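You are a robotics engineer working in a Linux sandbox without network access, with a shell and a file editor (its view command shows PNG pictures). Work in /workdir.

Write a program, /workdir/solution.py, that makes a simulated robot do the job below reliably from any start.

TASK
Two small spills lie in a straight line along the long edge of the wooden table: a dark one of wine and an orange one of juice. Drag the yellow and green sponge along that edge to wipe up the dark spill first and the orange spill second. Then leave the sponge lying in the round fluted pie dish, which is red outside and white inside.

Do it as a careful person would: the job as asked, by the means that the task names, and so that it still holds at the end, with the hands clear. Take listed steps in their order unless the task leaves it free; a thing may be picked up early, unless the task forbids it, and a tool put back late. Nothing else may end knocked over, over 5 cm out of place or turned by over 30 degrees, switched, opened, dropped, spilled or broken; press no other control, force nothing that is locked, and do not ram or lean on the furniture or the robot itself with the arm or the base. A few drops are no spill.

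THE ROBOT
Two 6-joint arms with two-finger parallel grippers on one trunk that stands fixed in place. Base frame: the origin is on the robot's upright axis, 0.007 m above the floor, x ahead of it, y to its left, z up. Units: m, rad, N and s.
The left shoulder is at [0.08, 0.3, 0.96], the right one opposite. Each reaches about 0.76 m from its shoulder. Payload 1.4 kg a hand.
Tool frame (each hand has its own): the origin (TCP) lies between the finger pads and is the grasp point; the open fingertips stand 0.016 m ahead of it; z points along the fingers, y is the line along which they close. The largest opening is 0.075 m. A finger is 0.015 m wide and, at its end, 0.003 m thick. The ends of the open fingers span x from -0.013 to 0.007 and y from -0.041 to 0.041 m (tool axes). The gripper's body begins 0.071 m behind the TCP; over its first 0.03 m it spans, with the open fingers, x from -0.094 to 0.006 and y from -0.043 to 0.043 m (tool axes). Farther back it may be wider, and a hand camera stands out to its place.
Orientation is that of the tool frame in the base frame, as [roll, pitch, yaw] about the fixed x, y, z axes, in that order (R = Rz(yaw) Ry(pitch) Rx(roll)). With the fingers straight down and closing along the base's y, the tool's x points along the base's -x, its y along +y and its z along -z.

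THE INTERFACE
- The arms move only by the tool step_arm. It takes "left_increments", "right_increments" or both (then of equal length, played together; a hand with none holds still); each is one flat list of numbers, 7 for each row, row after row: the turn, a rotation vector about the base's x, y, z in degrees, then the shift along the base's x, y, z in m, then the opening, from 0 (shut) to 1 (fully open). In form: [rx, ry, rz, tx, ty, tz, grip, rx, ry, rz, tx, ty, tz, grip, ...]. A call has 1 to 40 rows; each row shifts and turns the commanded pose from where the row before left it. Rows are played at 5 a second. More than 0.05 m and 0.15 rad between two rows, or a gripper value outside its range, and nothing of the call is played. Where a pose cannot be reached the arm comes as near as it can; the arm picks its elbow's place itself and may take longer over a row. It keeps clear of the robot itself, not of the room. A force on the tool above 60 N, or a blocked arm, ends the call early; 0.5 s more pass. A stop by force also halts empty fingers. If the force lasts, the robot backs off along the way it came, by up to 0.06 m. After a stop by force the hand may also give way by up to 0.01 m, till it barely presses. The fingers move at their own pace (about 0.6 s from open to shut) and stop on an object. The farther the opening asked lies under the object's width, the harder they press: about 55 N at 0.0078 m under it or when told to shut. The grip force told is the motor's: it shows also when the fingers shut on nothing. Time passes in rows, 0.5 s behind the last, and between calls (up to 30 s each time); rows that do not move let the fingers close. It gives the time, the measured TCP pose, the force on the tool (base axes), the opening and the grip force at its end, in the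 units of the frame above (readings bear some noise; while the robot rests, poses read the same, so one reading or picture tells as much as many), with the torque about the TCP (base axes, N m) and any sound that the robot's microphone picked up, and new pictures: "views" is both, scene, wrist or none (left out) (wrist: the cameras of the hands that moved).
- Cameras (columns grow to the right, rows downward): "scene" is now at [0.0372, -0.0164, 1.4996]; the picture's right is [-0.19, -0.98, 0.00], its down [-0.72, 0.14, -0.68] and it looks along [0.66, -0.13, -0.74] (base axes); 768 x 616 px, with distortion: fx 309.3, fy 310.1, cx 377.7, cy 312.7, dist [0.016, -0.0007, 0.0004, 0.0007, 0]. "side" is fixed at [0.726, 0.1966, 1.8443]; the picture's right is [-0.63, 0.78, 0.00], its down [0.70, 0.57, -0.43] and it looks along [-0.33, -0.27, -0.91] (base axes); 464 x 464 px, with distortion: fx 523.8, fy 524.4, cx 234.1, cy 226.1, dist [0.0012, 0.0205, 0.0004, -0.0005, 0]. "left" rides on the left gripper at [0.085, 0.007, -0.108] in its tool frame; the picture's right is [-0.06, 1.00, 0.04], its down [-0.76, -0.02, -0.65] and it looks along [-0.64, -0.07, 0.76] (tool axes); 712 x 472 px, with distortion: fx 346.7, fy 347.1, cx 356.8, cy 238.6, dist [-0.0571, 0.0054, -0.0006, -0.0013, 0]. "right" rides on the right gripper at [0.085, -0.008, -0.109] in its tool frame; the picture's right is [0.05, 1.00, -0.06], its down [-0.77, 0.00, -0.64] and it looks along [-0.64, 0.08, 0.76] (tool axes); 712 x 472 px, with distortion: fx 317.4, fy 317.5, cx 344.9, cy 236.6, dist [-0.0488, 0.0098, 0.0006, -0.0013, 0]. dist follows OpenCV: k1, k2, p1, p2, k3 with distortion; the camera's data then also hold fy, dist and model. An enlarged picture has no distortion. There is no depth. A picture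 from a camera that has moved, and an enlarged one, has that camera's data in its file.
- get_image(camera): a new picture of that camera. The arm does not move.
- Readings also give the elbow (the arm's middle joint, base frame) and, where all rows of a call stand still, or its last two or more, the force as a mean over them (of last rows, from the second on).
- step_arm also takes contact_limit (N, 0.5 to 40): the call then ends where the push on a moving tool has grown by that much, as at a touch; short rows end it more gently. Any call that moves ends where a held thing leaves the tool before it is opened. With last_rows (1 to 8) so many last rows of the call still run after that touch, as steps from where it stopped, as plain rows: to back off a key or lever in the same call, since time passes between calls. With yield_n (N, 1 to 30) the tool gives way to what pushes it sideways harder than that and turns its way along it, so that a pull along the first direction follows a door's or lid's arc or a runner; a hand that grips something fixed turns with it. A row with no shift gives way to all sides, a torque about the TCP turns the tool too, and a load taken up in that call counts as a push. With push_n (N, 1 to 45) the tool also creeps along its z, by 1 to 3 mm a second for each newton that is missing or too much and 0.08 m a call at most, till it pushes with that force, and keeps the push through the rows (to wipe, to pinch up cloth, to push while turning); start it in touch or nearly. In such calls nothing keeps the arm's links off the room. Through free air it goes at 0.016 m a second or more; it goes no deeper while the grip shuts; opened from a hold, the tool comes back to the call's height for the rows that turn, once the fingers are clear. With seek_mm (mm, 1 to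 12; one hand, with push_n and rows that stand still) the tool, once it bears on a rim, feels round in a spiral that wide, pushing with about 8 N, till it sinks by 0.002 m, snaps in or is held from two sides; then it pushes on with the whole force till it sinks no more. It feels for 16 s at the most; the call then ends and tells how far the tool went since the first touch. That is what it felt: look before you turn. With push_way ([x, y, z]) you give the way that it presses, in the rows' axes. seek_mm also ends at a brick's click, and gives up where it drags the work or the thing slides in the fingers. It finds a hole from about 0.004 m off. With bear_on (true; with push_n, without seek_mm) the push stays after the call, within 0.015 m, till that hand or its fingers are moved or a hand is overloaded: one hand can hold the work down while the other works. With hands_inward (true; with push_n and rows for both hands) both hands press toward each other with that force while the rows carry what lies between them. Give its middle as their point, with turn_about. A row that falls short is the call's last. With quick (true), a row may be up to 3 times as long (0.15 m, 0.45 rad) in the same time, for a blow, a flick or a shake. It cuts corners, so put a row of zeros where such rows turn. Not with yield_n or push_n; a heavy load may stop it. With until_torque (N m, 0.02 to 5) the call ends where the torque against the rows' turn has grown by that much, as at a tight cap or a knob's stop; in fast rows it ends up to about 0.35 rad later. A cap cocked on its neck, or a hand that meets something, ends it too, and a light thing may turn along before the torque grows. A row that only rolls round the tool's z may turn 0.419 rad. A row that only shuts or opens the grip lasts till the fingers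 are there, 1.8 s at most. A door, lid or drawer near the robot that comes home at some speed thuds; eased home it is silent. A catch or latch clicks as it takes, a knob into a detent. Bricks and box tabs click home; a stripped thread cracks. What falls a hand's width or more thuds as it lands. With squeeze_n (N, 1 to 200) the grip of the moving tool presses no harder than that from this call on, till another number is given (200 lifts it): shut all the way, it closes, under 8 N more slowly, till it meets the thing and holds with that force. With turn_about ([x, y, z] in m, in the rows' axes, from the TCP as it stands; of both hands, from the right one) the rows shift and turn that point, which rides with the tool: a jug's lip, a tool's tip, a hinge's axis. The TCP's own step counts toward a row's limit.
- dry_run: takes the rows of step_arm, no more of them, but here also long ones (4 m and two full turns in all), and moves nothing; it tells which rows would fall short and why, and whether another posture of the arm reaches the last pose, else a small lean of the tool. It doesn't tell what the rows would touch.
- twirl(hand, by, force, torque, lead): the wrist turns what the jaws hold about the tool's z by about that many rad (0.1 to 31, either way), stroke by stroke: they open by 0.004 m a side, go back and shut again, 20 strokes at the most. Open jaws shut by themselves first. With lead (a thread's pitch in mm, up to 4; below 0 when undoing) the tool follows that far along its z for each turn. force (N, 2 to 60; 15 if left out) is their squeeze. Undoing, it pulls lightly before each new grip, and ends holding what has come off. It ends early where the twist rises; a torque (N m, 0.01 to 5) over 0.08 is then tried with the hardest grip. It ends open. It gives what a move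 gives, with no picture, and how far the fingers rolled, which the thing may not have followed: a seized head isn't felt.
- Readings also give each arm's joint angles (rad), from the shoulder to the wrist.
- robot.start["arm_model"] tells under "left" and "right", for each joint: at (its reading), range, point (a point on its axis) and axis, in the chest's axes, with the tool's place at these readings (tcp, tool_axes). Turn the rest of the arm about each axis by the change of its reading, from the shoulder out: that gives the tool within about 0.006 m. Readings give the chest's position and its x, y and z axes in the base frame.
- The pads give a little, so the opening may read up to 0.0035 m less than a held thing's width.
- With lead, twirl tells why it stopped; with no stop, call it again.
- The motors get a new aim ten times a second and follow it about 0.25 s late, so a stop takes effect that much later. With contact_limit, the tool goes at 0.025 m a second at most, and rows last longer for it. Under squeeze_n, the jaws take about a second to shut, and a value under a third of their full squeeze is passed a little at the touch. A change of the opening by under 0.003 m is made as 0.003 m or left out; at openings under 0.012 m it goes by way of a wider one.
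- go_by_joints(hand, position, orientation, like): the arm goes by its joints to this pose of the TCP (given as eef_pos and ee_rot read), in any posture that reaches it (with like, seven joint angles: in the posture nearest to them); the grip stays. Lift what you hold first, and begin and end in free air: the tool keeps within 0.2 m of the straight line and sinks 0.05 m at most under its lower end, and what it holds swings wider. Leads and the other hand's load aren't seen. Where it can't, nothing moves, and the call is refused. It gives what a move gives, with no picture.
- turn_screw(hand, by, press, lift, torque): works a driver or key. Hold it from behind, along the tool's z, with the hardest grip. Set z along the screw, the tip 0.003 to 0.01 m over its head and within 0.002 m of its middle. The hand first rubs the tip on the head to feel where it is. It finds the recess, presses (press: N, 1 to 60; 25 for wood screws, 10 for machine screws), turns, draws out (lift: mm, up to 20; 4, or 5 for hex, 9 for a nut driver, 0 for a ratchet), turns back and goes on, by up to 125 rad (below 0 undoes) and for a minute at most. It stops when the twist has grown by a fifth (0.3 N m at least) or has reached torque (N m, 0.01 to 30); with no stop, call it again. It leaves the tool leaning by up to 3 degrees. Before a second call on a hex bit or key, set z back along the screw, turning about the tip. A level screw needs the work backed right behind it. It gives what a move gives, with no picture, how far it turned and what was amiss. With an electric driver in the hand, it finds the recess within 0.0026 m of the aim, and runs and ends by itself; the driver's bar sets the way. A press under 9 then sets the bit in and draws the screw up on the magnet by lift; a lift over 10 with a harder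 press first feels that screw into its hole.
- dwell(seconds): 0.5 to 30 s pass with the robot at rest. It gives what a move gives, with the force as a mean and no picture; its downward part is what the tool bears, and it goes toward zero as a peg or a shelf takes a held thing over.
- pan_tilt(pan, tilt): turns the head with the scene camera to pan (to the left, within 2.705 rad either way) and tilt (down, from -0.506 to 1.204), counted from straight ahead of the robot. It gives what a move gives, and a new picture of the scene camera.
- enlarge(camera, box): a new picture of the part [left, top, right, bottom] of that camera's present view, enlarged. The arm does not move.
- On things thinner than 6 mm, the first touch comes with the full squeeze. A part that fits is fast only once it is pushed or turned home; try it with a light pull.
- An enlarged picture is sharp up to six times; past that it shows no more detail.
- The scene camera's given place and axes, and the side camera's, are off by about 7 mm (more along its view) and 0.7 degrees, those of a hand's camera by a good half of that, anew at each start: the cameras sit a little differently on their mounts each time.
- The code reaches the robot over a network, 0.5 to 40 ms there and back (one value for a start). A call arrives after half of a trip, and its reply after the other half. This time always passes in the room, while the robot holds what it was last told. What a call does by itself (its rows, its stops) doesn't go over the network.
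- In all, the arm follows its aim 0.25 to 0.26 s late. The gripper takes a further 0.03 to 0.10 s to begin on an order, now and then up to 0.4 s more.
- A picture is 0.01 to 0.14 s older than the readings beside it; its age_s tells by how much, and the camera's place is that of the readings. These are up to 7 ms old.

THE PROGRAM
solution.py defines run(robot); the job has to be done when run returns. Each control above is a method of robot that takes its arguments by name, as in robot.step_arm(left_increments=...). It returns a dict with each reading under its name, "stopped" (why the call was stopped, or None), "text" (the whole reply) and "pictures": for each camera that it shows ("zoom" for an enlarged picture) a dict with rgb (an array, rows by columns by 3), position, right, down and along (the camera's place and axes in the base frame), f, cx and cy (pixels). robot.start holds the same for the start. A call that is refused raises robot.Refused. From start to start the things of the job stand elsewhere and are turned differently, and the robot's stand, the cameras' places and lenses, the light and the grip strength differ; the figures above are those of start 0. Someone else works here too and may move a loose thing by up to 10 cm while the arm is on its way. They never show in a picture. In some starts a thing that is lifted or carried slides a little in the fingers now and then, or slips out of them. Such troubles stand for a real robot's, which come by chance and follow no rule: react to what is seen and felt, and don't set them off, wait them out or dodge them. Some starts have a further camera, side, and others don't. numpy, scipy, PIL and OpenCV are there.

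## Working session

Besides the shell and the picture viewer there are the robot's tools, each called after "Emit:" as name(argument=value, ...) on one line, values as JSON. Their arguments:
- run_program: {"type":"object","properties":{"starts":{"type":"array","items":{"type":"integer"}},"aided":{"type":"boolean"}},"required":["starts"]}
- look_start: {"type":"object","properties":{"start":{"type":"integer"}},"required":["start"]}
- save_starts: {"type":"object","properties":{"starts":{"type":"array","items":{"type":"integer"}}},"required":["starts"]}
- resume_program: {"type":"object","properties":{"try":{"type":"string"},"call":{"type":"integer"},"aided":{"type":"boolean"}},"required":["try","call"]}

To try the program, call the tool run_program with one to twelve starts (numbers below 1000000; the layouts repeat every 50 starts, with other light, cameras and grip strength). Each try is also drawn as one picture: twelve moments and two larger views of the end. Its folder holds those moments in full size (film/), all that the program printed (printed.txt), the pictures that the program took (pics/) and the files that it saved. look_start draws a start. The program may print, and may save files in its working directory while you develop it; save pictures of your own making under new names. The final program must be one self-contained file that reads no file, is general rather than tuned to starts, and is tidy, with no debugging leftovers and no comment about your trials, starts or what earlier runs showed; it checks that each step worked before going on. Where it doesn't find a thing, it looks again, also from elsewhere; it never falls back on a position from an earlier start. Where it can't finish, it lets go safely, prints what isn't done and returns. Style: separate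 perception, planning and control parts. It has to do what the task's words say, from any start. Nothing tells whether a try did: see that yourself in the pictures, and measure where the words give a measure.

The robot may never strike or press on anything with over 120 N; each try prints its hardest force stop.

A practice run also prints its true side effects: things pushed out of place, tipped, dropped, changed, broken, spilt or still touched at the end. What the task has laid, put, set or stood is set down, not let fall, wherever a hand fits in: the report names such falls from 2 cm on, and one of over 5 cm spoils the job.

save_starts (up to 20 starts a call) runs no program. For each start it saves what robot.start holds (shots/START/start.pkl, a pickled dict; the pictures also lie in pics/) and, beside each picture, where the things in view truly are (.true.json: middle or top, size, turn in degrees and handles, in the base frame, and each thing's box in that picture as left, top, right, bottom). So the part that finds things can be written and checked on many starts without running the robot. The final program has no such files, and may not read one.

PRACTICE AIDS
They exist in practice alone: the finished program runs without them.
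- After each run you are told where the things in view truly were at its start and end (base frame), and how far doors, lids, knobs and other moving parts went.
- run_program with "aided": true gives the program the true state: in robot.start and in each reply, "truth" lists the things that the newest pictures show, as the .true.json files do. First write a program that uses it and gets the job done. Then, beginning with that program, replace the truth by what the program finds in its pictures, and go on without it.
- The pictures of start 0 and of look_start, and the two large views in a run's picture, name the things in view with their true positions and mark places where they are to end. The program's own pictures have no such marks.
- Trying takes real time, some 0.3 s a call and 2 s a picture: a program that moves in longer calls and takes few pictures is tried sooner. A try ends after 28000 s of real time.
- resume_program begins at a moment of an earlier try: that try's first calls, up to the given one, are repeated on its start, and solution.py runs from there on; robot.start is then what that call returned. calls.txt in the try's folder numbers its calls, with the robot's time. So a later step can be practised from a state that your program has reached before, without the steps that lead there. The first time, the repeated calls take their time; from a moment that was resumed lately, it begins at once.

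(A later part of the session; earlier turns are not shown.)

View /workdir/m.png

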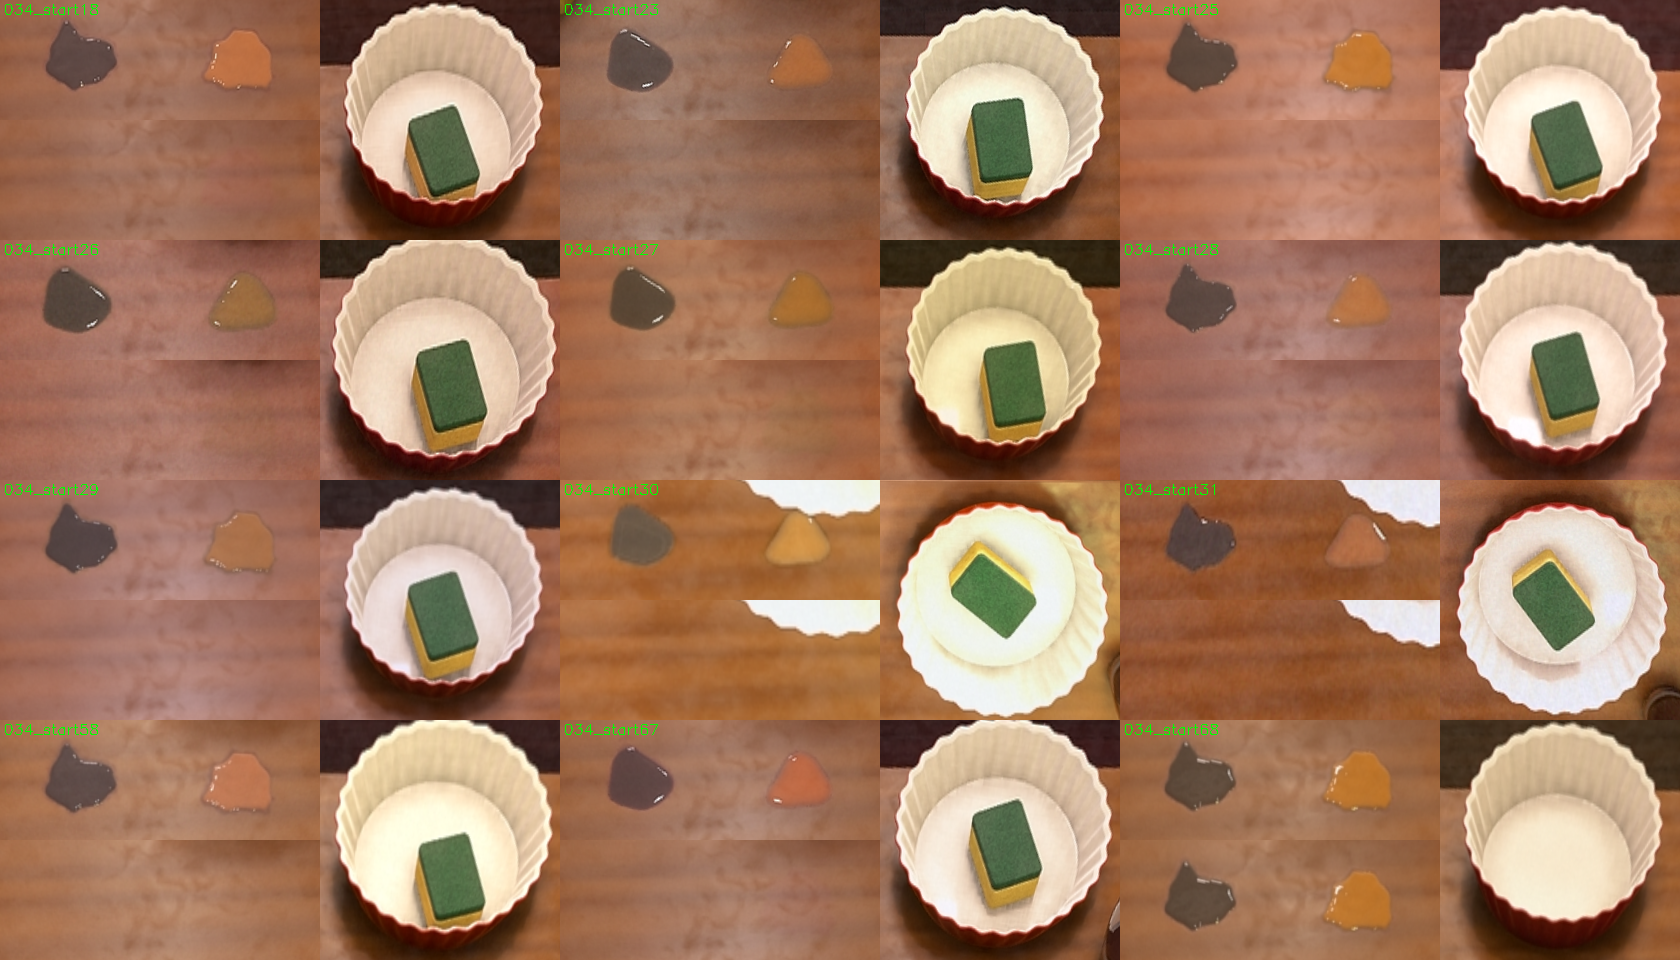

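```bash
cd /workdir && wc -l src/*.py dev/*.py && cat src/a_model.py src/b_perc.py
```

```text
   270 src/a_model.py
   502 src/b_perc.py
   447 src/c_plan.py
   272 src/d_ctrl.py
     8 dev/cache.py
    38 dev/common.py
    14 dev/e2.py
    16 dev/e3.py
    15 dev/ends.py
     8 dev/exp0.py
    32 dev/exp1.py
    35 dev/exp2.py
    57 dev/exp3.py
    15 dev/f1.py
    36 dev/f2.py
    25 dev/h1.py
    20 dev/h2.py
    17 dev/h3.py
    26 dev/h4.py
    31 dev/h5.py
    31 dev/k1.py
    33 dev/kin.py
    10 dev/l1.py
    47 dev/lib0.py
    12 dev/mont.py
    28 dev/p1.py
    13 dev/p2.py
    17 dev/p3.py
    19 dev/p4.py
     9 dev/p5.py
    18 dev/p6.py
    12 dev/sub.py
    28 dev/t1.py
    32 dev/t10.py
    27 dev/t11.py
    17 dev/t12.py
    23 dev/t13.py
    23 dev/t14.py
    13 dev/t15.py
     6 dev/t16.py
    17 dev/t2.py
    13 dev/t3.py
     5 dev/t4.py
    16 dev/t5.py
    10 dev/t6.py
    12 dev/t7.py
    13 dev/t8.py
    10 dev/t9.py
    79 dev/trace.py
    13 dev/v1.py
  2490 total
"""Wipe up the wine spill, then the juice spill, and leave the sponge in the pie dish.

The head camera maps the table, and a hand camera guides each hand onto the sponge. The sponge
is carried between the fingers; where it is too far away for that, it is dragged under the shut
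fingertips. To change hands or holds, it is set down on the table.

Parts: models, perception, planning, control, and the job that joins them. Poses are 4 x 4
matrices in the base frame; most functions take whole arrays of them. The sponge's frame lies in
the middle of its underside, with x along its length.
"""
import re
from dataclasses import dataclass, field, replace
from itertools import product

import cv2
import numpy as np
from scipy import ndimage, optimize
from scipy.spatial import ConvexHull, KDTree
from scipy.spatial.transform import Rotation

# ======================================================================================
# Models
# ======================================================================================

UP = np.array([0.0, 0.0, 1.0])
WORKTOP_HEIGHT = 0.90                      # in the map; each hand's camera measures the true height
SPONGE = np.array([0.094, 0.064, 0.031])   # length, width, height
SCOURER = 0.008                            # thickness of the green layer
DISH_HEIGHT, DISH_FLOOR, DISH_WALL = 0.046, 0.008, 0.028
GLASS_RADIUS, GLASS_HEIGHT, WINE_LEVEL = 0.040, 0.105, 0.022

SHOULDER, UPPER_ARM, FOREARM, WRIST_LINK, ELBOW_CRANK = 0.02, 0.264, 0.2522, 0.074, 0.24
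WRIST_IN_TOOL = np.array([-0.0442, 0.0, -0.1662])
CAMERA_IN_TOOL = np.array([0.085, 0.0, -0.108])
FINGERTIP, FULL_OPENING = 0.016, 0.075
# Joints: swing, shoulder, elbow, wrist pitch, wrist yaw, roll.
JOINT_LOW = np.array([-1.45, -0.90, 0.24, -1.536, -1.536, -2.059])
JOINT_HIGH = np.array([1.45, 2.059, 2.75, 1.536, 1.536, 2.059])
JOINT_STIFFNESS = np.array([80.0, 80.0, 80.0, 10.0, 10.0, 10.0])


class Setback(Exception):
    """A step did not work; the job looks again and plans anew."""


def length(vectors):
    return np.sqrt(np.einsum("...i,...i", vectors, vectors))


def heading(angle):
    """Level unit vectors that point along the given angles."""
    angle = np.asarray(angle, float)
    return np.stack([np.cos(angle), np.sin(angle), np.zeros_like(angle)], -1)


def compass(count):
    return np.arange(count) * 2 * np.pi / count


def at_height(points, height):
    points = np.asarray(points, float)[..., :2]
    return np.concatenate([points, np.broadcast_to(height, points.shape[:-1])[..., None]], -1)


def turn(axis, angle):
    """Rotation matrices about a coordinate axis, one for each angle."""
    angle = np.asarray(angle, float)
    i, j = {"x": (1, 2), "y": (2, 0), "z": (0, 1)}[axis]
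    matrix = np.tile(np.eye(3), angle.shape + (1, 1))
    matrix[..., i, i] = matrix[..., j, j] = np.cos(angle)
    matrix[..., j, i] = np.sin(angle)
    matrix[..., i, j] = -np.sin(angle)
    return matrix


def frame(position, axes):
    pose = np.tile(np.eye(4), np.broadcast_shapes(np.shape(position)[:-1], axes.shape[:-2]) + (1, 1))
    pose[..., :3, 3], pose[..., :3, :3] = position, axes
    return pose


def place_of(pose):
    return pose[..., :3, 3]


def axes_of(pose):
    return pose[..., :3, :3]


def yaw_of(pose):
    return np.arctan2(pose[..., 1, 0], pose[..., 0, 0])


def shifted(pose, shift):
    return frame(place_of(pose) + shift, axes_of(pose))


def lying(centre, height, yaw):
    return frame(at_height(centre, height), turn("z", yaw))


def carried(pose, points):
    """Points (n, 3) of a pose's own frame, in the base frame."""
    return place_of(pose)[..., None, :] + points @ np.swapaxes(axes_of(pose), -1, -2)


def difference(start, end):
    """The shift and the rotation vector that lead from one pose to another."""
    shift, change = place_of(end) - place_of(start), axes_of(end) @ np.swapaxes(axes_of(start), -1, -2)
    return shift, Rotation.from_matrix(change.reshape(-1, 3, 3)).as_rotvec().reshape(shift.shape)


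def travel(start, end):
    """How far the hand has to go between two poses, with turns counted in."""
    return length(length((end - start)[..., :3, :] * (0.11, 0.11, 0.11, 1.0)))


def between(start, end, count):
    """So many evenly spaced poses after the start, up to the end."""
    shift, spin = (part[..., None, :] * np.linspace(1 / count, 1, count)[:, None] for part in difference(start, end))
    change = Rotation.from_rotvec(spin.reshape(-1, 3)).as_matrix().reshape(spin.shape + (3,))
    return frame(place_of(start)[..., None, :] + shift, change @ axes_of(start)[..., None, :, :])


def tool_axes(azimuth, lean, roll=0.0):
    """Fingers down, leaning towards the azimuth, then rolled about their own length (degrees)."""
    return turn("z", np.radians(azimuth)) @ turn("y", np.radians(180 - lean)) @ turn("z", np.radians(roll))


def hand_spheres(opening):
    """Spheres (x, y, z, radius in the tool frame) that outline fingers, body and camera."""
    spheres = [(-0.044, 0, -0.115, 0.032), (-0.044, 0, -0.145, 0.032), (-0.078, 0, -0.105, 0.02),
               (0.093, 0, -0.120, 0.019)]
    spheres += [(x, 0, -0.121, 0.008) for x in (0.0, 0.03, 0.06)]
    for side in (-1, 1):
        spheres += [(x, side * 0.032, -0.084, 0.014) for x in (-0.004, -0.044, -0.083)]
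        finger = ((0.005, 0.014, 0.002), (-0.008, 0.014, 0.002), (0.003, -0.012, 0.005), (-0.028, -0.012, 0.005),
                  (0.0, -0.036, 0.009), (-0.05, -0.036, 0.009), (-0.004, -0.062, 0.013),
                  (-0.044, -0.062, 0.013), (-0.082, -0.066, 0.013))
        spheres += [(x, side * (opening / 2 + radius), z, radius) for x, z, radius in finger]
    return np.array(spheres)


class Arm:
    """The kinematics of one arm, placed in the head camera's map."""

    def __init__(self, name, side):
        self.name, self.side = name, side
        self.error = np.zeros(3)   # where the hand reads, less where it is in the map
        self.calibrated = False

    @property
    def base(self):
        return np.array([0.06, 0.3 * self.side, 0.96]) - self.error

    def chain(self, joints):
        """Shoulder, elbow, wrist pitch joint, wrist centre, and the tool's pose."""
        swing, shoulder, elbow, pitch, yaw, roll = np.moveaxis(joints, -1, 0)
        out = heading(swing)
        points = [self.base + SHOULDER * out]
        slope = shoulder + elbow + pitch
        for size, angle in ((UPPER_ARM, shoulder), (FOREARM, shoulder + elbow - ELBOW_CRANK), (WRIST_LINK, slope)):
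            points.append(points[-1] + size * (np.sin(angle)[..., None] * out + np.cos(angle)[..., None] * UP))
        axes = turn("z", swing) @ turn("y", slope) @ turn("x", -yaw) @ turn("z", roll)
        return (*points, frame(points[-1] - axes @ WRIST_IN_TOOL, axes))

    def tool(self, joints):
        return self.chain(joints)[-1]

    def solve(self, tool):
        """Joint angles for tool poses, and the reach (m) that each pose leaves to spare."""
        wrist = place_of(tool) + axes_of(tool) @ WRIST_IN_TOOL - self.base
        swing = np.arctan2(wrist[..., 1], wrist[..., 0])
        local = turn("z", -swing) @ axes_of(tool)
        slope = np.arctan2(local[..., 0, 2], local[..., 2, 2]) % (2 * np.pi)
        yaw = np.arcsin(np.clip(local[..., 1, 2], -1, 1))
        local = turn("y", -slope) @ local
        roll = np.arctan2(-local[..., 0, 1], local[..., 0, 0])
        out = length(wrist[..., :2]) - SHOULDER - WRIST_LINK * np.sin(slope)
        rise = wrist[..., 2] - WRIST_LINK * np.cos(slope)
        span = np.hypot(out, rise)
        bend = np.arccos(np.clip((span ** 2 - UPPER_ARM ** 2 - FOREARM ** 2) / (2 * UPPER_ARM * FOREARM), -1, 0.975))
        shoulder = np.arctan2(out, rise) - np.arctan2(FOREARM * np.sin(bend), UPPER_ARM + FOREARM * np.cos(bend))
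        elbow = bend + ELBOW_CRANK
        joints = np.stack([swing, shoulder, elbow, slope - shoulder - elbow, yaw, roll], -1)
        play = np.minimum(joints - JOINT_LOW, JOINT_HIGH - joints)
        play[..., 2] = JOINT_HIGH[2] - elbow
        return joints, np.minimum(UPPER_ARM + FOREARM - span, 0.15 * play.min(-1))

    def within_reach(self, tool):
        return self.tool(np.clip(self.solve(tool)[0], JOINT_LOW + 0.01, JOINT_HIGH - 0.01))

    def spheres(self, joints, opening):
        """Centres (..., n, 3) and radii (n) of spheres that outline hand, wrist and forearm."""
        _, elbow, pitch, wrist, tool = self.chain(joints)
        motor = np.cross(wrist - pitch, heading(joints[..., 0] + np.pi / 2)) / WRIST_LINK
        links = [wrist, wrist + 0.055 * motor, (wrist + pitch) / 2]
        links += [pitch + share * (elbow - pitch) for share in np.linspace(0, 1, 6)]
        spheres = hand_spheres(opening)
        return (np.concatenate([carried(tool, spheres[:, :3]), np.stack(links, -2)], -2),
                np.r_[spheres[:, 3], [0.04] * len(links)])


def sponge_points(bottom=0.0, margin=0.0):
    """The corners of the sponge's rounded block from a height upward, in its own frame."""
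    rounding = 0.007
    ways = heading(compass(12) + np.pi / 12)[:, :2]
    rim = np.sign(ways) * (SPONGE[:2] / 2 - rounding) + (rounding + margin) * ways
    return np.r_[at_height(rim, bottom), at_height(rim, SPONGE[2])]


@dataclass
class Rectangle:
    centre: np.ndarray
    yaw: float           # of the long sides
    half: np.ndarray     # half length, half width

    def to_local(self, points):
        return (points[..., :2] - self.centre) @ turn("z", self.yaw)[:2, :2]

    def to_base(self, local):
        return self.centre + local @ turn("z", self.yaw)[:2, :2].T

    def inside(self, points):
        """How far the points lie inside the outline."""
        depth = self.half - np.abs(self.to_local(points))
        return np.minimum(depth[..., 0], depth[..., 1])

    def grown(self, margin):
        return replace(self, half=self.half + margin)

    def corners(self, height):
        return at_height(self.to_base(self.half * np.array([[1, 1], [-1, 1], [-1, -1], [1, -1]])), height)


@dataclass
class Dish:
    centre: np.ndarray
    radius: float

    def covers(self, sponges):
        return length(place_of(sponges)[..., :2] - self.centre) < self.radius

    def depth_profile(self, points):
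        """How high the dish's inside is over its floor, below the points."""
        return np.interp(length(points[..., :2] - self.centre) - self.radius, (-DISH_WALL, 0), (0, DISH_HEIGHT - DISH_FLOOR))

    def holds(self, sponge):
        return length(place_of(sponge)[:2] - self.centre) < self.radius - DISH_WALL - SPONGE[1] / 3


@dataclass
class Spill:
    name: str
    area: Rectangle      # as first seen; its x runs along the table's edge, from wine to juice
    colour: np.ndarray   # its departure from the wood
    wet: Rectangle       # what is left of it, in the area's own frame
    wipes: int = 0


@dataclass
class Scene:
    eye: np.ndarray = None   # the head camera's place
    table: Rectangle = None
    height: float = WORKTOP_HEIGHT
    dish: Dish = None
    sponge: np.ndarray = None
    glasses: list = field(default_factory=list)
    spills: list = None  # those still to be wiped, in their order
    tried: list = field(default_factory=list)   # tool poses at which the sponge was approached in this stage


# ======================================================================================
# Perception
# ======================================================================================

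class Picture:
    """A picture, the lens model that it was taken with, and a mask of what is to be ignored."""

    def __init__(self, data, shift=0.0):
        self.rgb = np.ascontiguousarray(data["rgb"], np.uint8)
        self.hidden = np.zeros(self.rgb.shape[:2], np.uint8)
        self.size = np.array(self.rgb.shape[1::-1])
        self.position = np.array(data["position"], float) + shift
        self.axes = Rotation.from_matrix(np.array([data["right"], data["down"], data["along"]], float).T).as_matrix()
        self.focal = np.array([data["f"], data.get("fy", data["f"])], float)
        self.middle = np.array([data["cx"], data["cy"]], float)
        self.lens = np.array(data.get("dist", np.zeros(5)), float)

    def project(self, points):
        local = (points - self.position) @ self.axes
        depth = np.maximum(local[..., 2], 0.3 * length(local[..., :2]) + 1e-6)
        x, y = local[..., 0] / depth, local[..., 1] / depth
        k1, k2, p1, p2, k3 = self.lens
        r2 = np.minimum(x * x + y * y, 3.0)
        gain = 1 + r2 * (k1 + r2 * (k2 + r2 * k3))
        bent = np.stack([x * gain + 2 * p1 * x * y + p2 * (r2 + 2 * x * x),
                         y * gain + 2 * p2 * x * y + p1 * (r2 + 2 * y * y)], -1)
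        return bent * self.focal + self.middle

    def on_level(self, pixels, height):
        """Where the pixels' rays meet a level plane."""
        bent = (np.asarray(pixels, float).reshape(-1, 1, 2) - self.middle) / self.focal
        rays = at_height(cv2.undistortPoints(bent, np.eye(3), self.lens)[:, 0], 1.0) @ self.axes.T
        return self.position + rays * ((height - self.position[2]) / np.minimum(rays[:, 2:], -1e-3))

    def cover(self, *shapes):
        """The pixels covered by convex shapes, each given as a set of points."""
        mask = np.zeros_like(self.hidden)
        for shape in shapes:
            cv2.fillConvexPoly(mask, cv2.convexHull(self.project(shape).round().astype(np.int32)), 1)
        return mask

    def hide_spheres(self, centres, radii):
        circle = heading(compass(16))[:, :2]
        self.hidden |= self.cover(*(centre + radius * circle @ np.linalg.svd([centre - self.position])[2][1:]
                                    for centre, radius in zip(centres, radii)))

    def hide_vessel(self, centre, foot, rim):
        """Ignore a round vessel; its foot and its rim are each a (radius, height)."""
        circle = heading(compass(24))[:, :2]
        self.hidden |= self.cover(np.concatenate([at_height(centre + radius * circle, z) for radius, z in (foot, rim)]))


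class TopView:
    """A picture redrawn from straight above, on a level rectangle."""
< truncated lines 379-545 >
    def gaps(x):
        return ((picture.project(carried(pose(x), points)) - pixels) * normals).sum(1)

    x = np.zeros(6)
    for reach in (36, 24, 16, 10, 7, 5):
        edges = [find_edges(picture, tint, pose(x), corners, reach) for tint, corners in layers]
        points, normals, pixels = map(np.concatenate, zip(*edges))
        x = optimize.least_squares(lambda x: np.r_[gaps(x), np.repeat(2 * reach * x[3:5], 20), x], x,
                                   loss="cauchy", f_scale=reach / 4, max_nfev=20).x
    return (np.abs(gaps(x)) < 2.0).sum(), pose(x)


def fit_sponge(picture, guesses):
    """The sponge's pose as a hand camera sees it: its block fitted to the edges of its two colours."""
    red, green, blue = np.log(np.array(linear_colours(picture.rgb)) + np.float32(0.003))
    layers = ((green - red, sponge_points(SPONGE[2] - SCOURER)), (2 * green - red - blue, sponge_points()))
    support, pose = max((fit_block(picture, layers, guess) for guess in guesses), key=lambda fit: fit[0])
    return pose if support >= 40 else None


def guess_sponge(picture, expected):
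    """The expected pose, moved to the middle of the green that shows near it."""
    near = picture.cover(carried(expected, sponge_points(margin=0.06))) > picture.hidden
    patches, foot = blobs(sponge_colours(picture.rgb)[0] & near, 400), place_of(expected)[2]
    if not patches:
        return expected
    centre = picture.on_level(np.argwhere(np.any(patches, 0)).mean(0)[::-1], foot + SPONGE[2] - SCOURER / 2)[0]
    return lying(centre, foot, yaw_of(expected))


CAMERA_ERRORS = np.array(list(product(np.arange(-8, 9, 2), np.arange(-12, 12.5, 0.75), np.arange(-12, 13, 2)))) / 1000


def match_fingers(picture, tool):
    """For each error that a hand camera's given place may have, how sharply the open fingers' outline then shows."""
    corners = np.array([(-31, 1.5, -10), (-5, 0.5, 17), (7, 1.5, 17), (7, 5.5, 2), (9, 8, -20)]) / 1000
    finger = np.concatenate([np.linspace(*ends, 8, endpoint=False) for ends in zip(corners, corners[1:])])
    fingers = (finger + (0, FULL_OPENING / 2, 0)) * np.array([[(1, 1, 1)], [(1, -1, 1)]])
    pixels = picture.project(carried(tool, fingers + CAMERA_ERRORS[:, None, None]))
    normals = np.gradient(pixels.mean(0), axis=1) * (1, -1)
    slopes = np.stack(np.gradient(cv2.GaussianBlur(np.log(picture.rgb + 10.0), (0, 0), 1.5), axis=(0, 1)), -1)
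    columns, rows = np.moveaxis(np.clip(pixels.round().astype(int), 0, picture.size - 1), -1, 0)
    return np.sqrt(length(np.einsum("...ij,...j", slopes[rows, columns], normals)) / length(normals)).mean((1, 2))


def wood_level(values, seen, step):
    """The median of what is seen within 0.13 m along the grain."""
    reach = round(0.13 / step)
    padded = np.pad(np.where(seen, values, np.inf), ((0, 0), (reach, reach)), constant_values=np.inf)
    windows = np.sort(np.lib.stride_tricks.sliding_window_view(padded, 2 * reach + 1, axis=1)[..., ::3], -1)
    level = np.take_along_axis(windows, np.isfinite(windows).sum(-1, keepdims=True) // 2, -1)[..., 0]
    return np.where(np.isfinite(level), level, values)


def find_glasses(picture, scene):
    """The centres of the glasses, from the dark red discs of the wine in them."""
    level = scene.height + WINE_LEVEL
    view = TopView(picture, scene.table, level, 0.002)
    behind = picture.position[:2] + (view.points - picture.position[:2]) * (
        (picture.position[2] - scene.height) / (picture.position[2] - level))
    seen = view.seen & (scene.table.inside(behind) > 0.006)
    red, green, _ = linear_colours(view.rgb)
    wood = np.sqrt(wood_level(green, seen, view.step) * np.median(green[seen]))
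    wine = morph(seen & (green < 0.3 * wood) & (red > 1.3 * green), cv2.MORPH_OPEN, 1)
    disc = cv2.getStructuringElement(cv2.MORPH_ELLIPSE, (33, 33))
    bare, filled = (cv2.filter2D(mask.astype(float), -1, disc / disc.sum(), borderType=cv2.BORDER_CONSTANT)
                    for mask in (wine, morph(wine, cv2.MORPH_CLOSE, 10)))
    share = cv2.GaussianBlur(bare, (0, 0), 1.5) * (filled > 0.63)
    share[length(view.points - scene.dish.centre) < scene.dish.radius + 0.025] = 0
    centres = []
    while share.any():
        centres.append(view.points[np.unravel_index(share.argmax(), share.shape)])
        share[length(view.points - centres[-1]) < 1.8 * GLASS_RADIUS] = 0
    return centres


class Stains:
    """How far each spot of the top departs from the wood, in warmth and in yellowness.

    Both are differences between colour channels, so that the white sheen drops out, and both
    are given in units of the wood's own scatter.
    """

    def __init__(self, picture, scene, wet_areas):
        self.view = view = TopView(picture, scene.table.grown(-0.01), scene.height, 0.002)
        red, green, blue = linear_colours(view.rgb)
        dry = view.seen.copy()
        for area in wet_areas:
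            dry &= area.inside(view.points) < -0.005
        warm, yellow = (wood_level(channel - blue, dry, view.step) for channel in (red, green))
        warm = np.maximum(warm, 1e-3)
        warmth = (red - blue) / warm
        colour = np.stack([warmth - 1, (green - blue - yellow * warmth) / warm], -1)
        self.colour = colour / (1.48 * np.median(np.abs(colour[dry]), 0) + 1e-4)
        purity = (red - blue) / (red + 1e-3)
        self.grey = purity < 0.75 * np.median(purity[dry])

    def trace(self, allowed, tints):
        """Points round the most sharply bounded patch of one of the tints, centred on an allowed spot."""
        view = self.view
        centres = 2 * np.argwhere((allowed & view.seen)[::2, ::2])
        spokes = heading(compass(24))[:, None, :2] * np.arange(0.008, 0.05, view.step)[:, None]
        cells = (centres[:, None, None] + spokes / view.step).round().astype(int)
        rows, columns = np.moveaxis(np.clip(cells, 0, np.array(view.seen.shape) - 1), -1, 0)
        seen = view.seen[rows, columns]
        best, points = 2.6, None
        for tint in heading(np.radians(tints))[:, :2]:
            profile = (self.colour @ tint)[rows, columns]
            drop = (profile[..., :-3] - profile[..., 3:]) * (seen[..., :-3] & seen[..., 3:])
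            sharpness = np.sort(drop.max(-1), -1)[:, 3:12].mean(-1)
            if sharpness.max(initial=0) > best:
                i = sharpness.argmax()
                rim = np.arange(24), drop[i].argmax(-1) + 2
                best, points = sharpness[i], view.points[rows[i][rim], columns[i][rim]]
        return points

    def describe(self, name, points, yaw):
        area = aligned_rectangle(points, yaw)
        colour = np.median(self.colour[length(self.view.points - points.mean(0)) < 0.012], 0)
        return Spill(name, area, colour, Rectangle(np.zeros(2), 0.0, area.half))

    def unseen(self, spill):
        """The mask of where a spill may still be, out of view; a small part of it does not count."""
        was_wet = length((spill.area.to_local(self.view.points) - spill.wet.centre) / (spill.wet.half + 0.002)) < 1
        hidden = was_wet & ~self.view.seen
        return hidden & (hidden.sum() * self.view.step ** 2 > 0.4 * spill.area.half.prod())

    def remains(self, spill):
        """The rectangle round what may be left of a spill, in the frame of its area; None if it is gone."""
        contrast = length(spill.colour)
        wet = self.view.seen & (spill.area.inside(self.view.points) > -0.012)
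        wet &= length(self.colour - spill.colour) < 0.6 * contrast + 1.0
        wet &= self.colour @ spill.colour / contrast > max(0.55 * contrast, 3.5)
        if spill.name == "wine":
            wet &= self.grey
        patches = blobs(morph(wet, cv2.MORPH_OPEN, 1) | self.unseen(spill), 10)
        if not patches:
            return None
        return aligned_rectangle(spill.area.to_local(self.view.points[np.any(patches, 0)]), 0.0)


def find_spills(picture, scene):
    """The dark spill, and the orange one that lies in line with it along the table."""
    stains = Stains(picture, scene, [])
    wine = stains.trace(stains.grey & (stains.colour[..., 0] < -6), [180])
    if wine is None:
        return None
    area = aligned_rectangle(wine, scene.table.yaw)
    stains = Stains(picture, scene, [area])
    along, across = np.moveaxis(np.abs(area.to_local(stains.view.points)), -1, 0)
    juice = stains.trace((across < 0.025) & (along > 0.08) & (along < 0.35), np.arange(-90, 91, 30))
    if juice is None:
        return None
    yaw = area.yaw + (np.pi if area.to_local(juice.mean(0))[0] < 0 else 0.0)
    return [stains.describe("wine", wine, yaw), stains.describe("juice", juice, yaw)]


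MOST_WIPES = 5


class Eyes:
    """Takes the pictures and keeps the scene up to date."""

    HEAD_TURNS = ((0.0, 0.8), (0.35, 0.9), (-0.35, 0.9), (0.0, 0.6))

    def __init__(self, rig):
        self.rig = rig
        self.scene = Scene()
        self.overview = None
        self.camera_odds = {arm: -0.002 * (length(CAMERA_ERRORS) / 0.004) ** 2 for arm in rig.arms}

    def prepare(self, data):
        picture = Picture(data)
        for arm in self.rig.arms:
            centres, radii = arm.spheres(arm.solve(self.rig.pose(arm))[0], self.rig.width(arm))
            picture.hide_spheres(centres, radii + 0.018)
        return picture

    def close_up(self):
        """A new picture of the table, enlarged to fill it."""
        scene, area = self.scene, self.scene.table.grown(0.03)
        pixels = self.overview.project(np.r_[area.corners(scene.height), area.corners(scene.height + DISH_HEIGHT)])
        box = np.clip([pixels.min(0), pixels.max(0)], 0, self.overview.size).astype(int)
        return self.prepare(self.rig.robot.enlarge(camera="scene", box=box.ravel().tolist())["pictures"]["zoom"])

    def survey(self):
        """With the arms out of the way, find everything; turn the head if something is missing."""
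        robot, scene = self.rig.robot, self.scene
        for direction in (None, *self.HEAD_TURNS):
            if direction or scene.table is None:
                reply = robot.pan_tilt(pan=direction[0], tilt=direction[1]) if direction else robot.get_image(camera="scene")
                self.overview = self.prepare(reply["pictures"]["scene"])
                scene.eye, scene.table = self.overview.position, find_table(self.overview, scene.height)
            missing = self.find_all(self.close_up()) if scene.table else "table"
            if not missing:
                return
        raise Setback(f"the {missing} could not be found")

    def find_all(self, picture):
        """Fill in the scene; returns the name of what is missing, if anything."""
        scene = self.scene
        dish = find_dish(picture, scene.table, scene.height)
        if dish is None:
            return "pie dish"
        sponge = find_sponge(picture, scene.table, scene.height)
        if sponge is not None and dish.holds(sponge):
            sponge = find_sponge(picture, scene.table, scene.height + DISH_FLOOR)
        if sponge is None:
            return "sponge"
        scene.dish, scene.sponge = dish, sponge
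        picture.hidden |= picture.cover(carried(sponge, sponge_points(margin=0.004)))
        self.update_glasses(picture, clear_view=True)
        if scene.spills is None:
            scene.spills = find_spills(picture, scene)
        else:
            self.update_spills(picture)
        return "spills" if scene.spills is None else None

    def glance(self):
        """Update whatever the arms leave in view; returns the picture."""
        scene, picture = self.scene, self.close_up()
        dish = find_dish(picture, scene.table, scene.height)
        if dish and abs(dish.radius - scene.dish.radius) < 0.006:
            scene.dish = dish
        self.update_glasses(picture, clear_view=False)
        return picture

    def update_glasses(self, picture, clear_view):
        """A known glass is given up only where it is seen again, or has clearly been moved."""
        scene, dish, top = self.scene, self.scene.dish, self.scene.height

        def is_near(glass, others, reach):
            return any(length(glass - other) < reach for other in others)

        picture.hide_vessel(dish.centre, (dish.radius - 0.01, top), (dish.radius + 0.004, top + DISH_HEIGHT))
        found = [glass for glass in find_glasses(picture, scene) if clear_view or is_near(glass, scene.glasses, 0.12)]
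        scene.glasses = found + [glass for glass in scene.glasses if not is_near(glass, found, 0.12 if clear_view else 0.02)]
        for glass in scene.glasses:
            picture.hide_vessel(glass, (GLASS_RADIUS, top), (GLASS_RADIUS + 0.008, top + GLASS_HEIGHT))

    def update_spills(self, picture):
        """See what is left of the spill that is due; returns whether its place is in view."""
        spills = self.scene.spills
        if not spills or not spills[0].wipes:
            return True
        stains = Stains(picture, self.scene, [spill.area for spill in spills])
        in_view, spills[0].wet = not stains.unseen(spills[0]).any(), stains.remains(spills[0])
        if spills[0].wet is None or spills[0].wipes == MOST_WIPES:
            spill = spills.pop(0)
            print(f"Not done: a trace of {spill.name} will not come off." if spill.wet else f"The {spill.name} is wiped up.")
            self.scene.tried.clear()
        return in_view

    def hand_view(self, arm):
        """A new picture from a hand's camera, whose place is corrected by where the fingers have shown so far."""
        picture = Picture(self.rig.robot.get_image(camera=arm.name)["pictures"][arm.name], -arm.error)
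        tool, width = self.rig.pose(arm), self.rig.width(arm)
        if width > FULL_OPENING - 0.002:
            self.camera_odds[arm] += match_fingers(picture, tool)
        picture.position -= axes_of(tool) @ CAMERA_ERRORS[self.camera_odds[arm].argmax()]
        fingers = [[centre for *centre, _ in hand_spheres(width) if centre[2] > -0.05 and side * centre[1] > 0] for side in (-1, 1)]
        picture.hidden |= morph(picture.cover(*carried(tool, np.array(fingers))), cv2.MORPH_DILATE, 14)
        return picture

    def measure_sponge(self, arm, expected):
        """The sponge's pose by a hand's camera; None if it does not show near the expected one."""
        tool, picture = self.rig.pose(arm), self.hand_view(arm)
        seen = fit_sponge(picture, (expected, guess_sponge(picture, expected)))
        if seen is None:
            return None
        # How the sponge is turned is known, so any other turn that shows is an error in the hand's reading.
        place = place_of(tool) + axes_of(expected) @ axes_of(seen).T @ (place_of(seen) - place_of(tool))
        return lying(place, place[2], yaw_of(seen))

    def sponge_clings(self, arm, left, held):
        """Whether the sponge has risen from where it was left, towards where the hand would now hold it."""
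        seen = fit_sponge(self.hand_view(arm), (left, *between(left, held, 4)))
        return seen is not None and place_of(seen)[2] > place_of(left)[2] + 0.018
```

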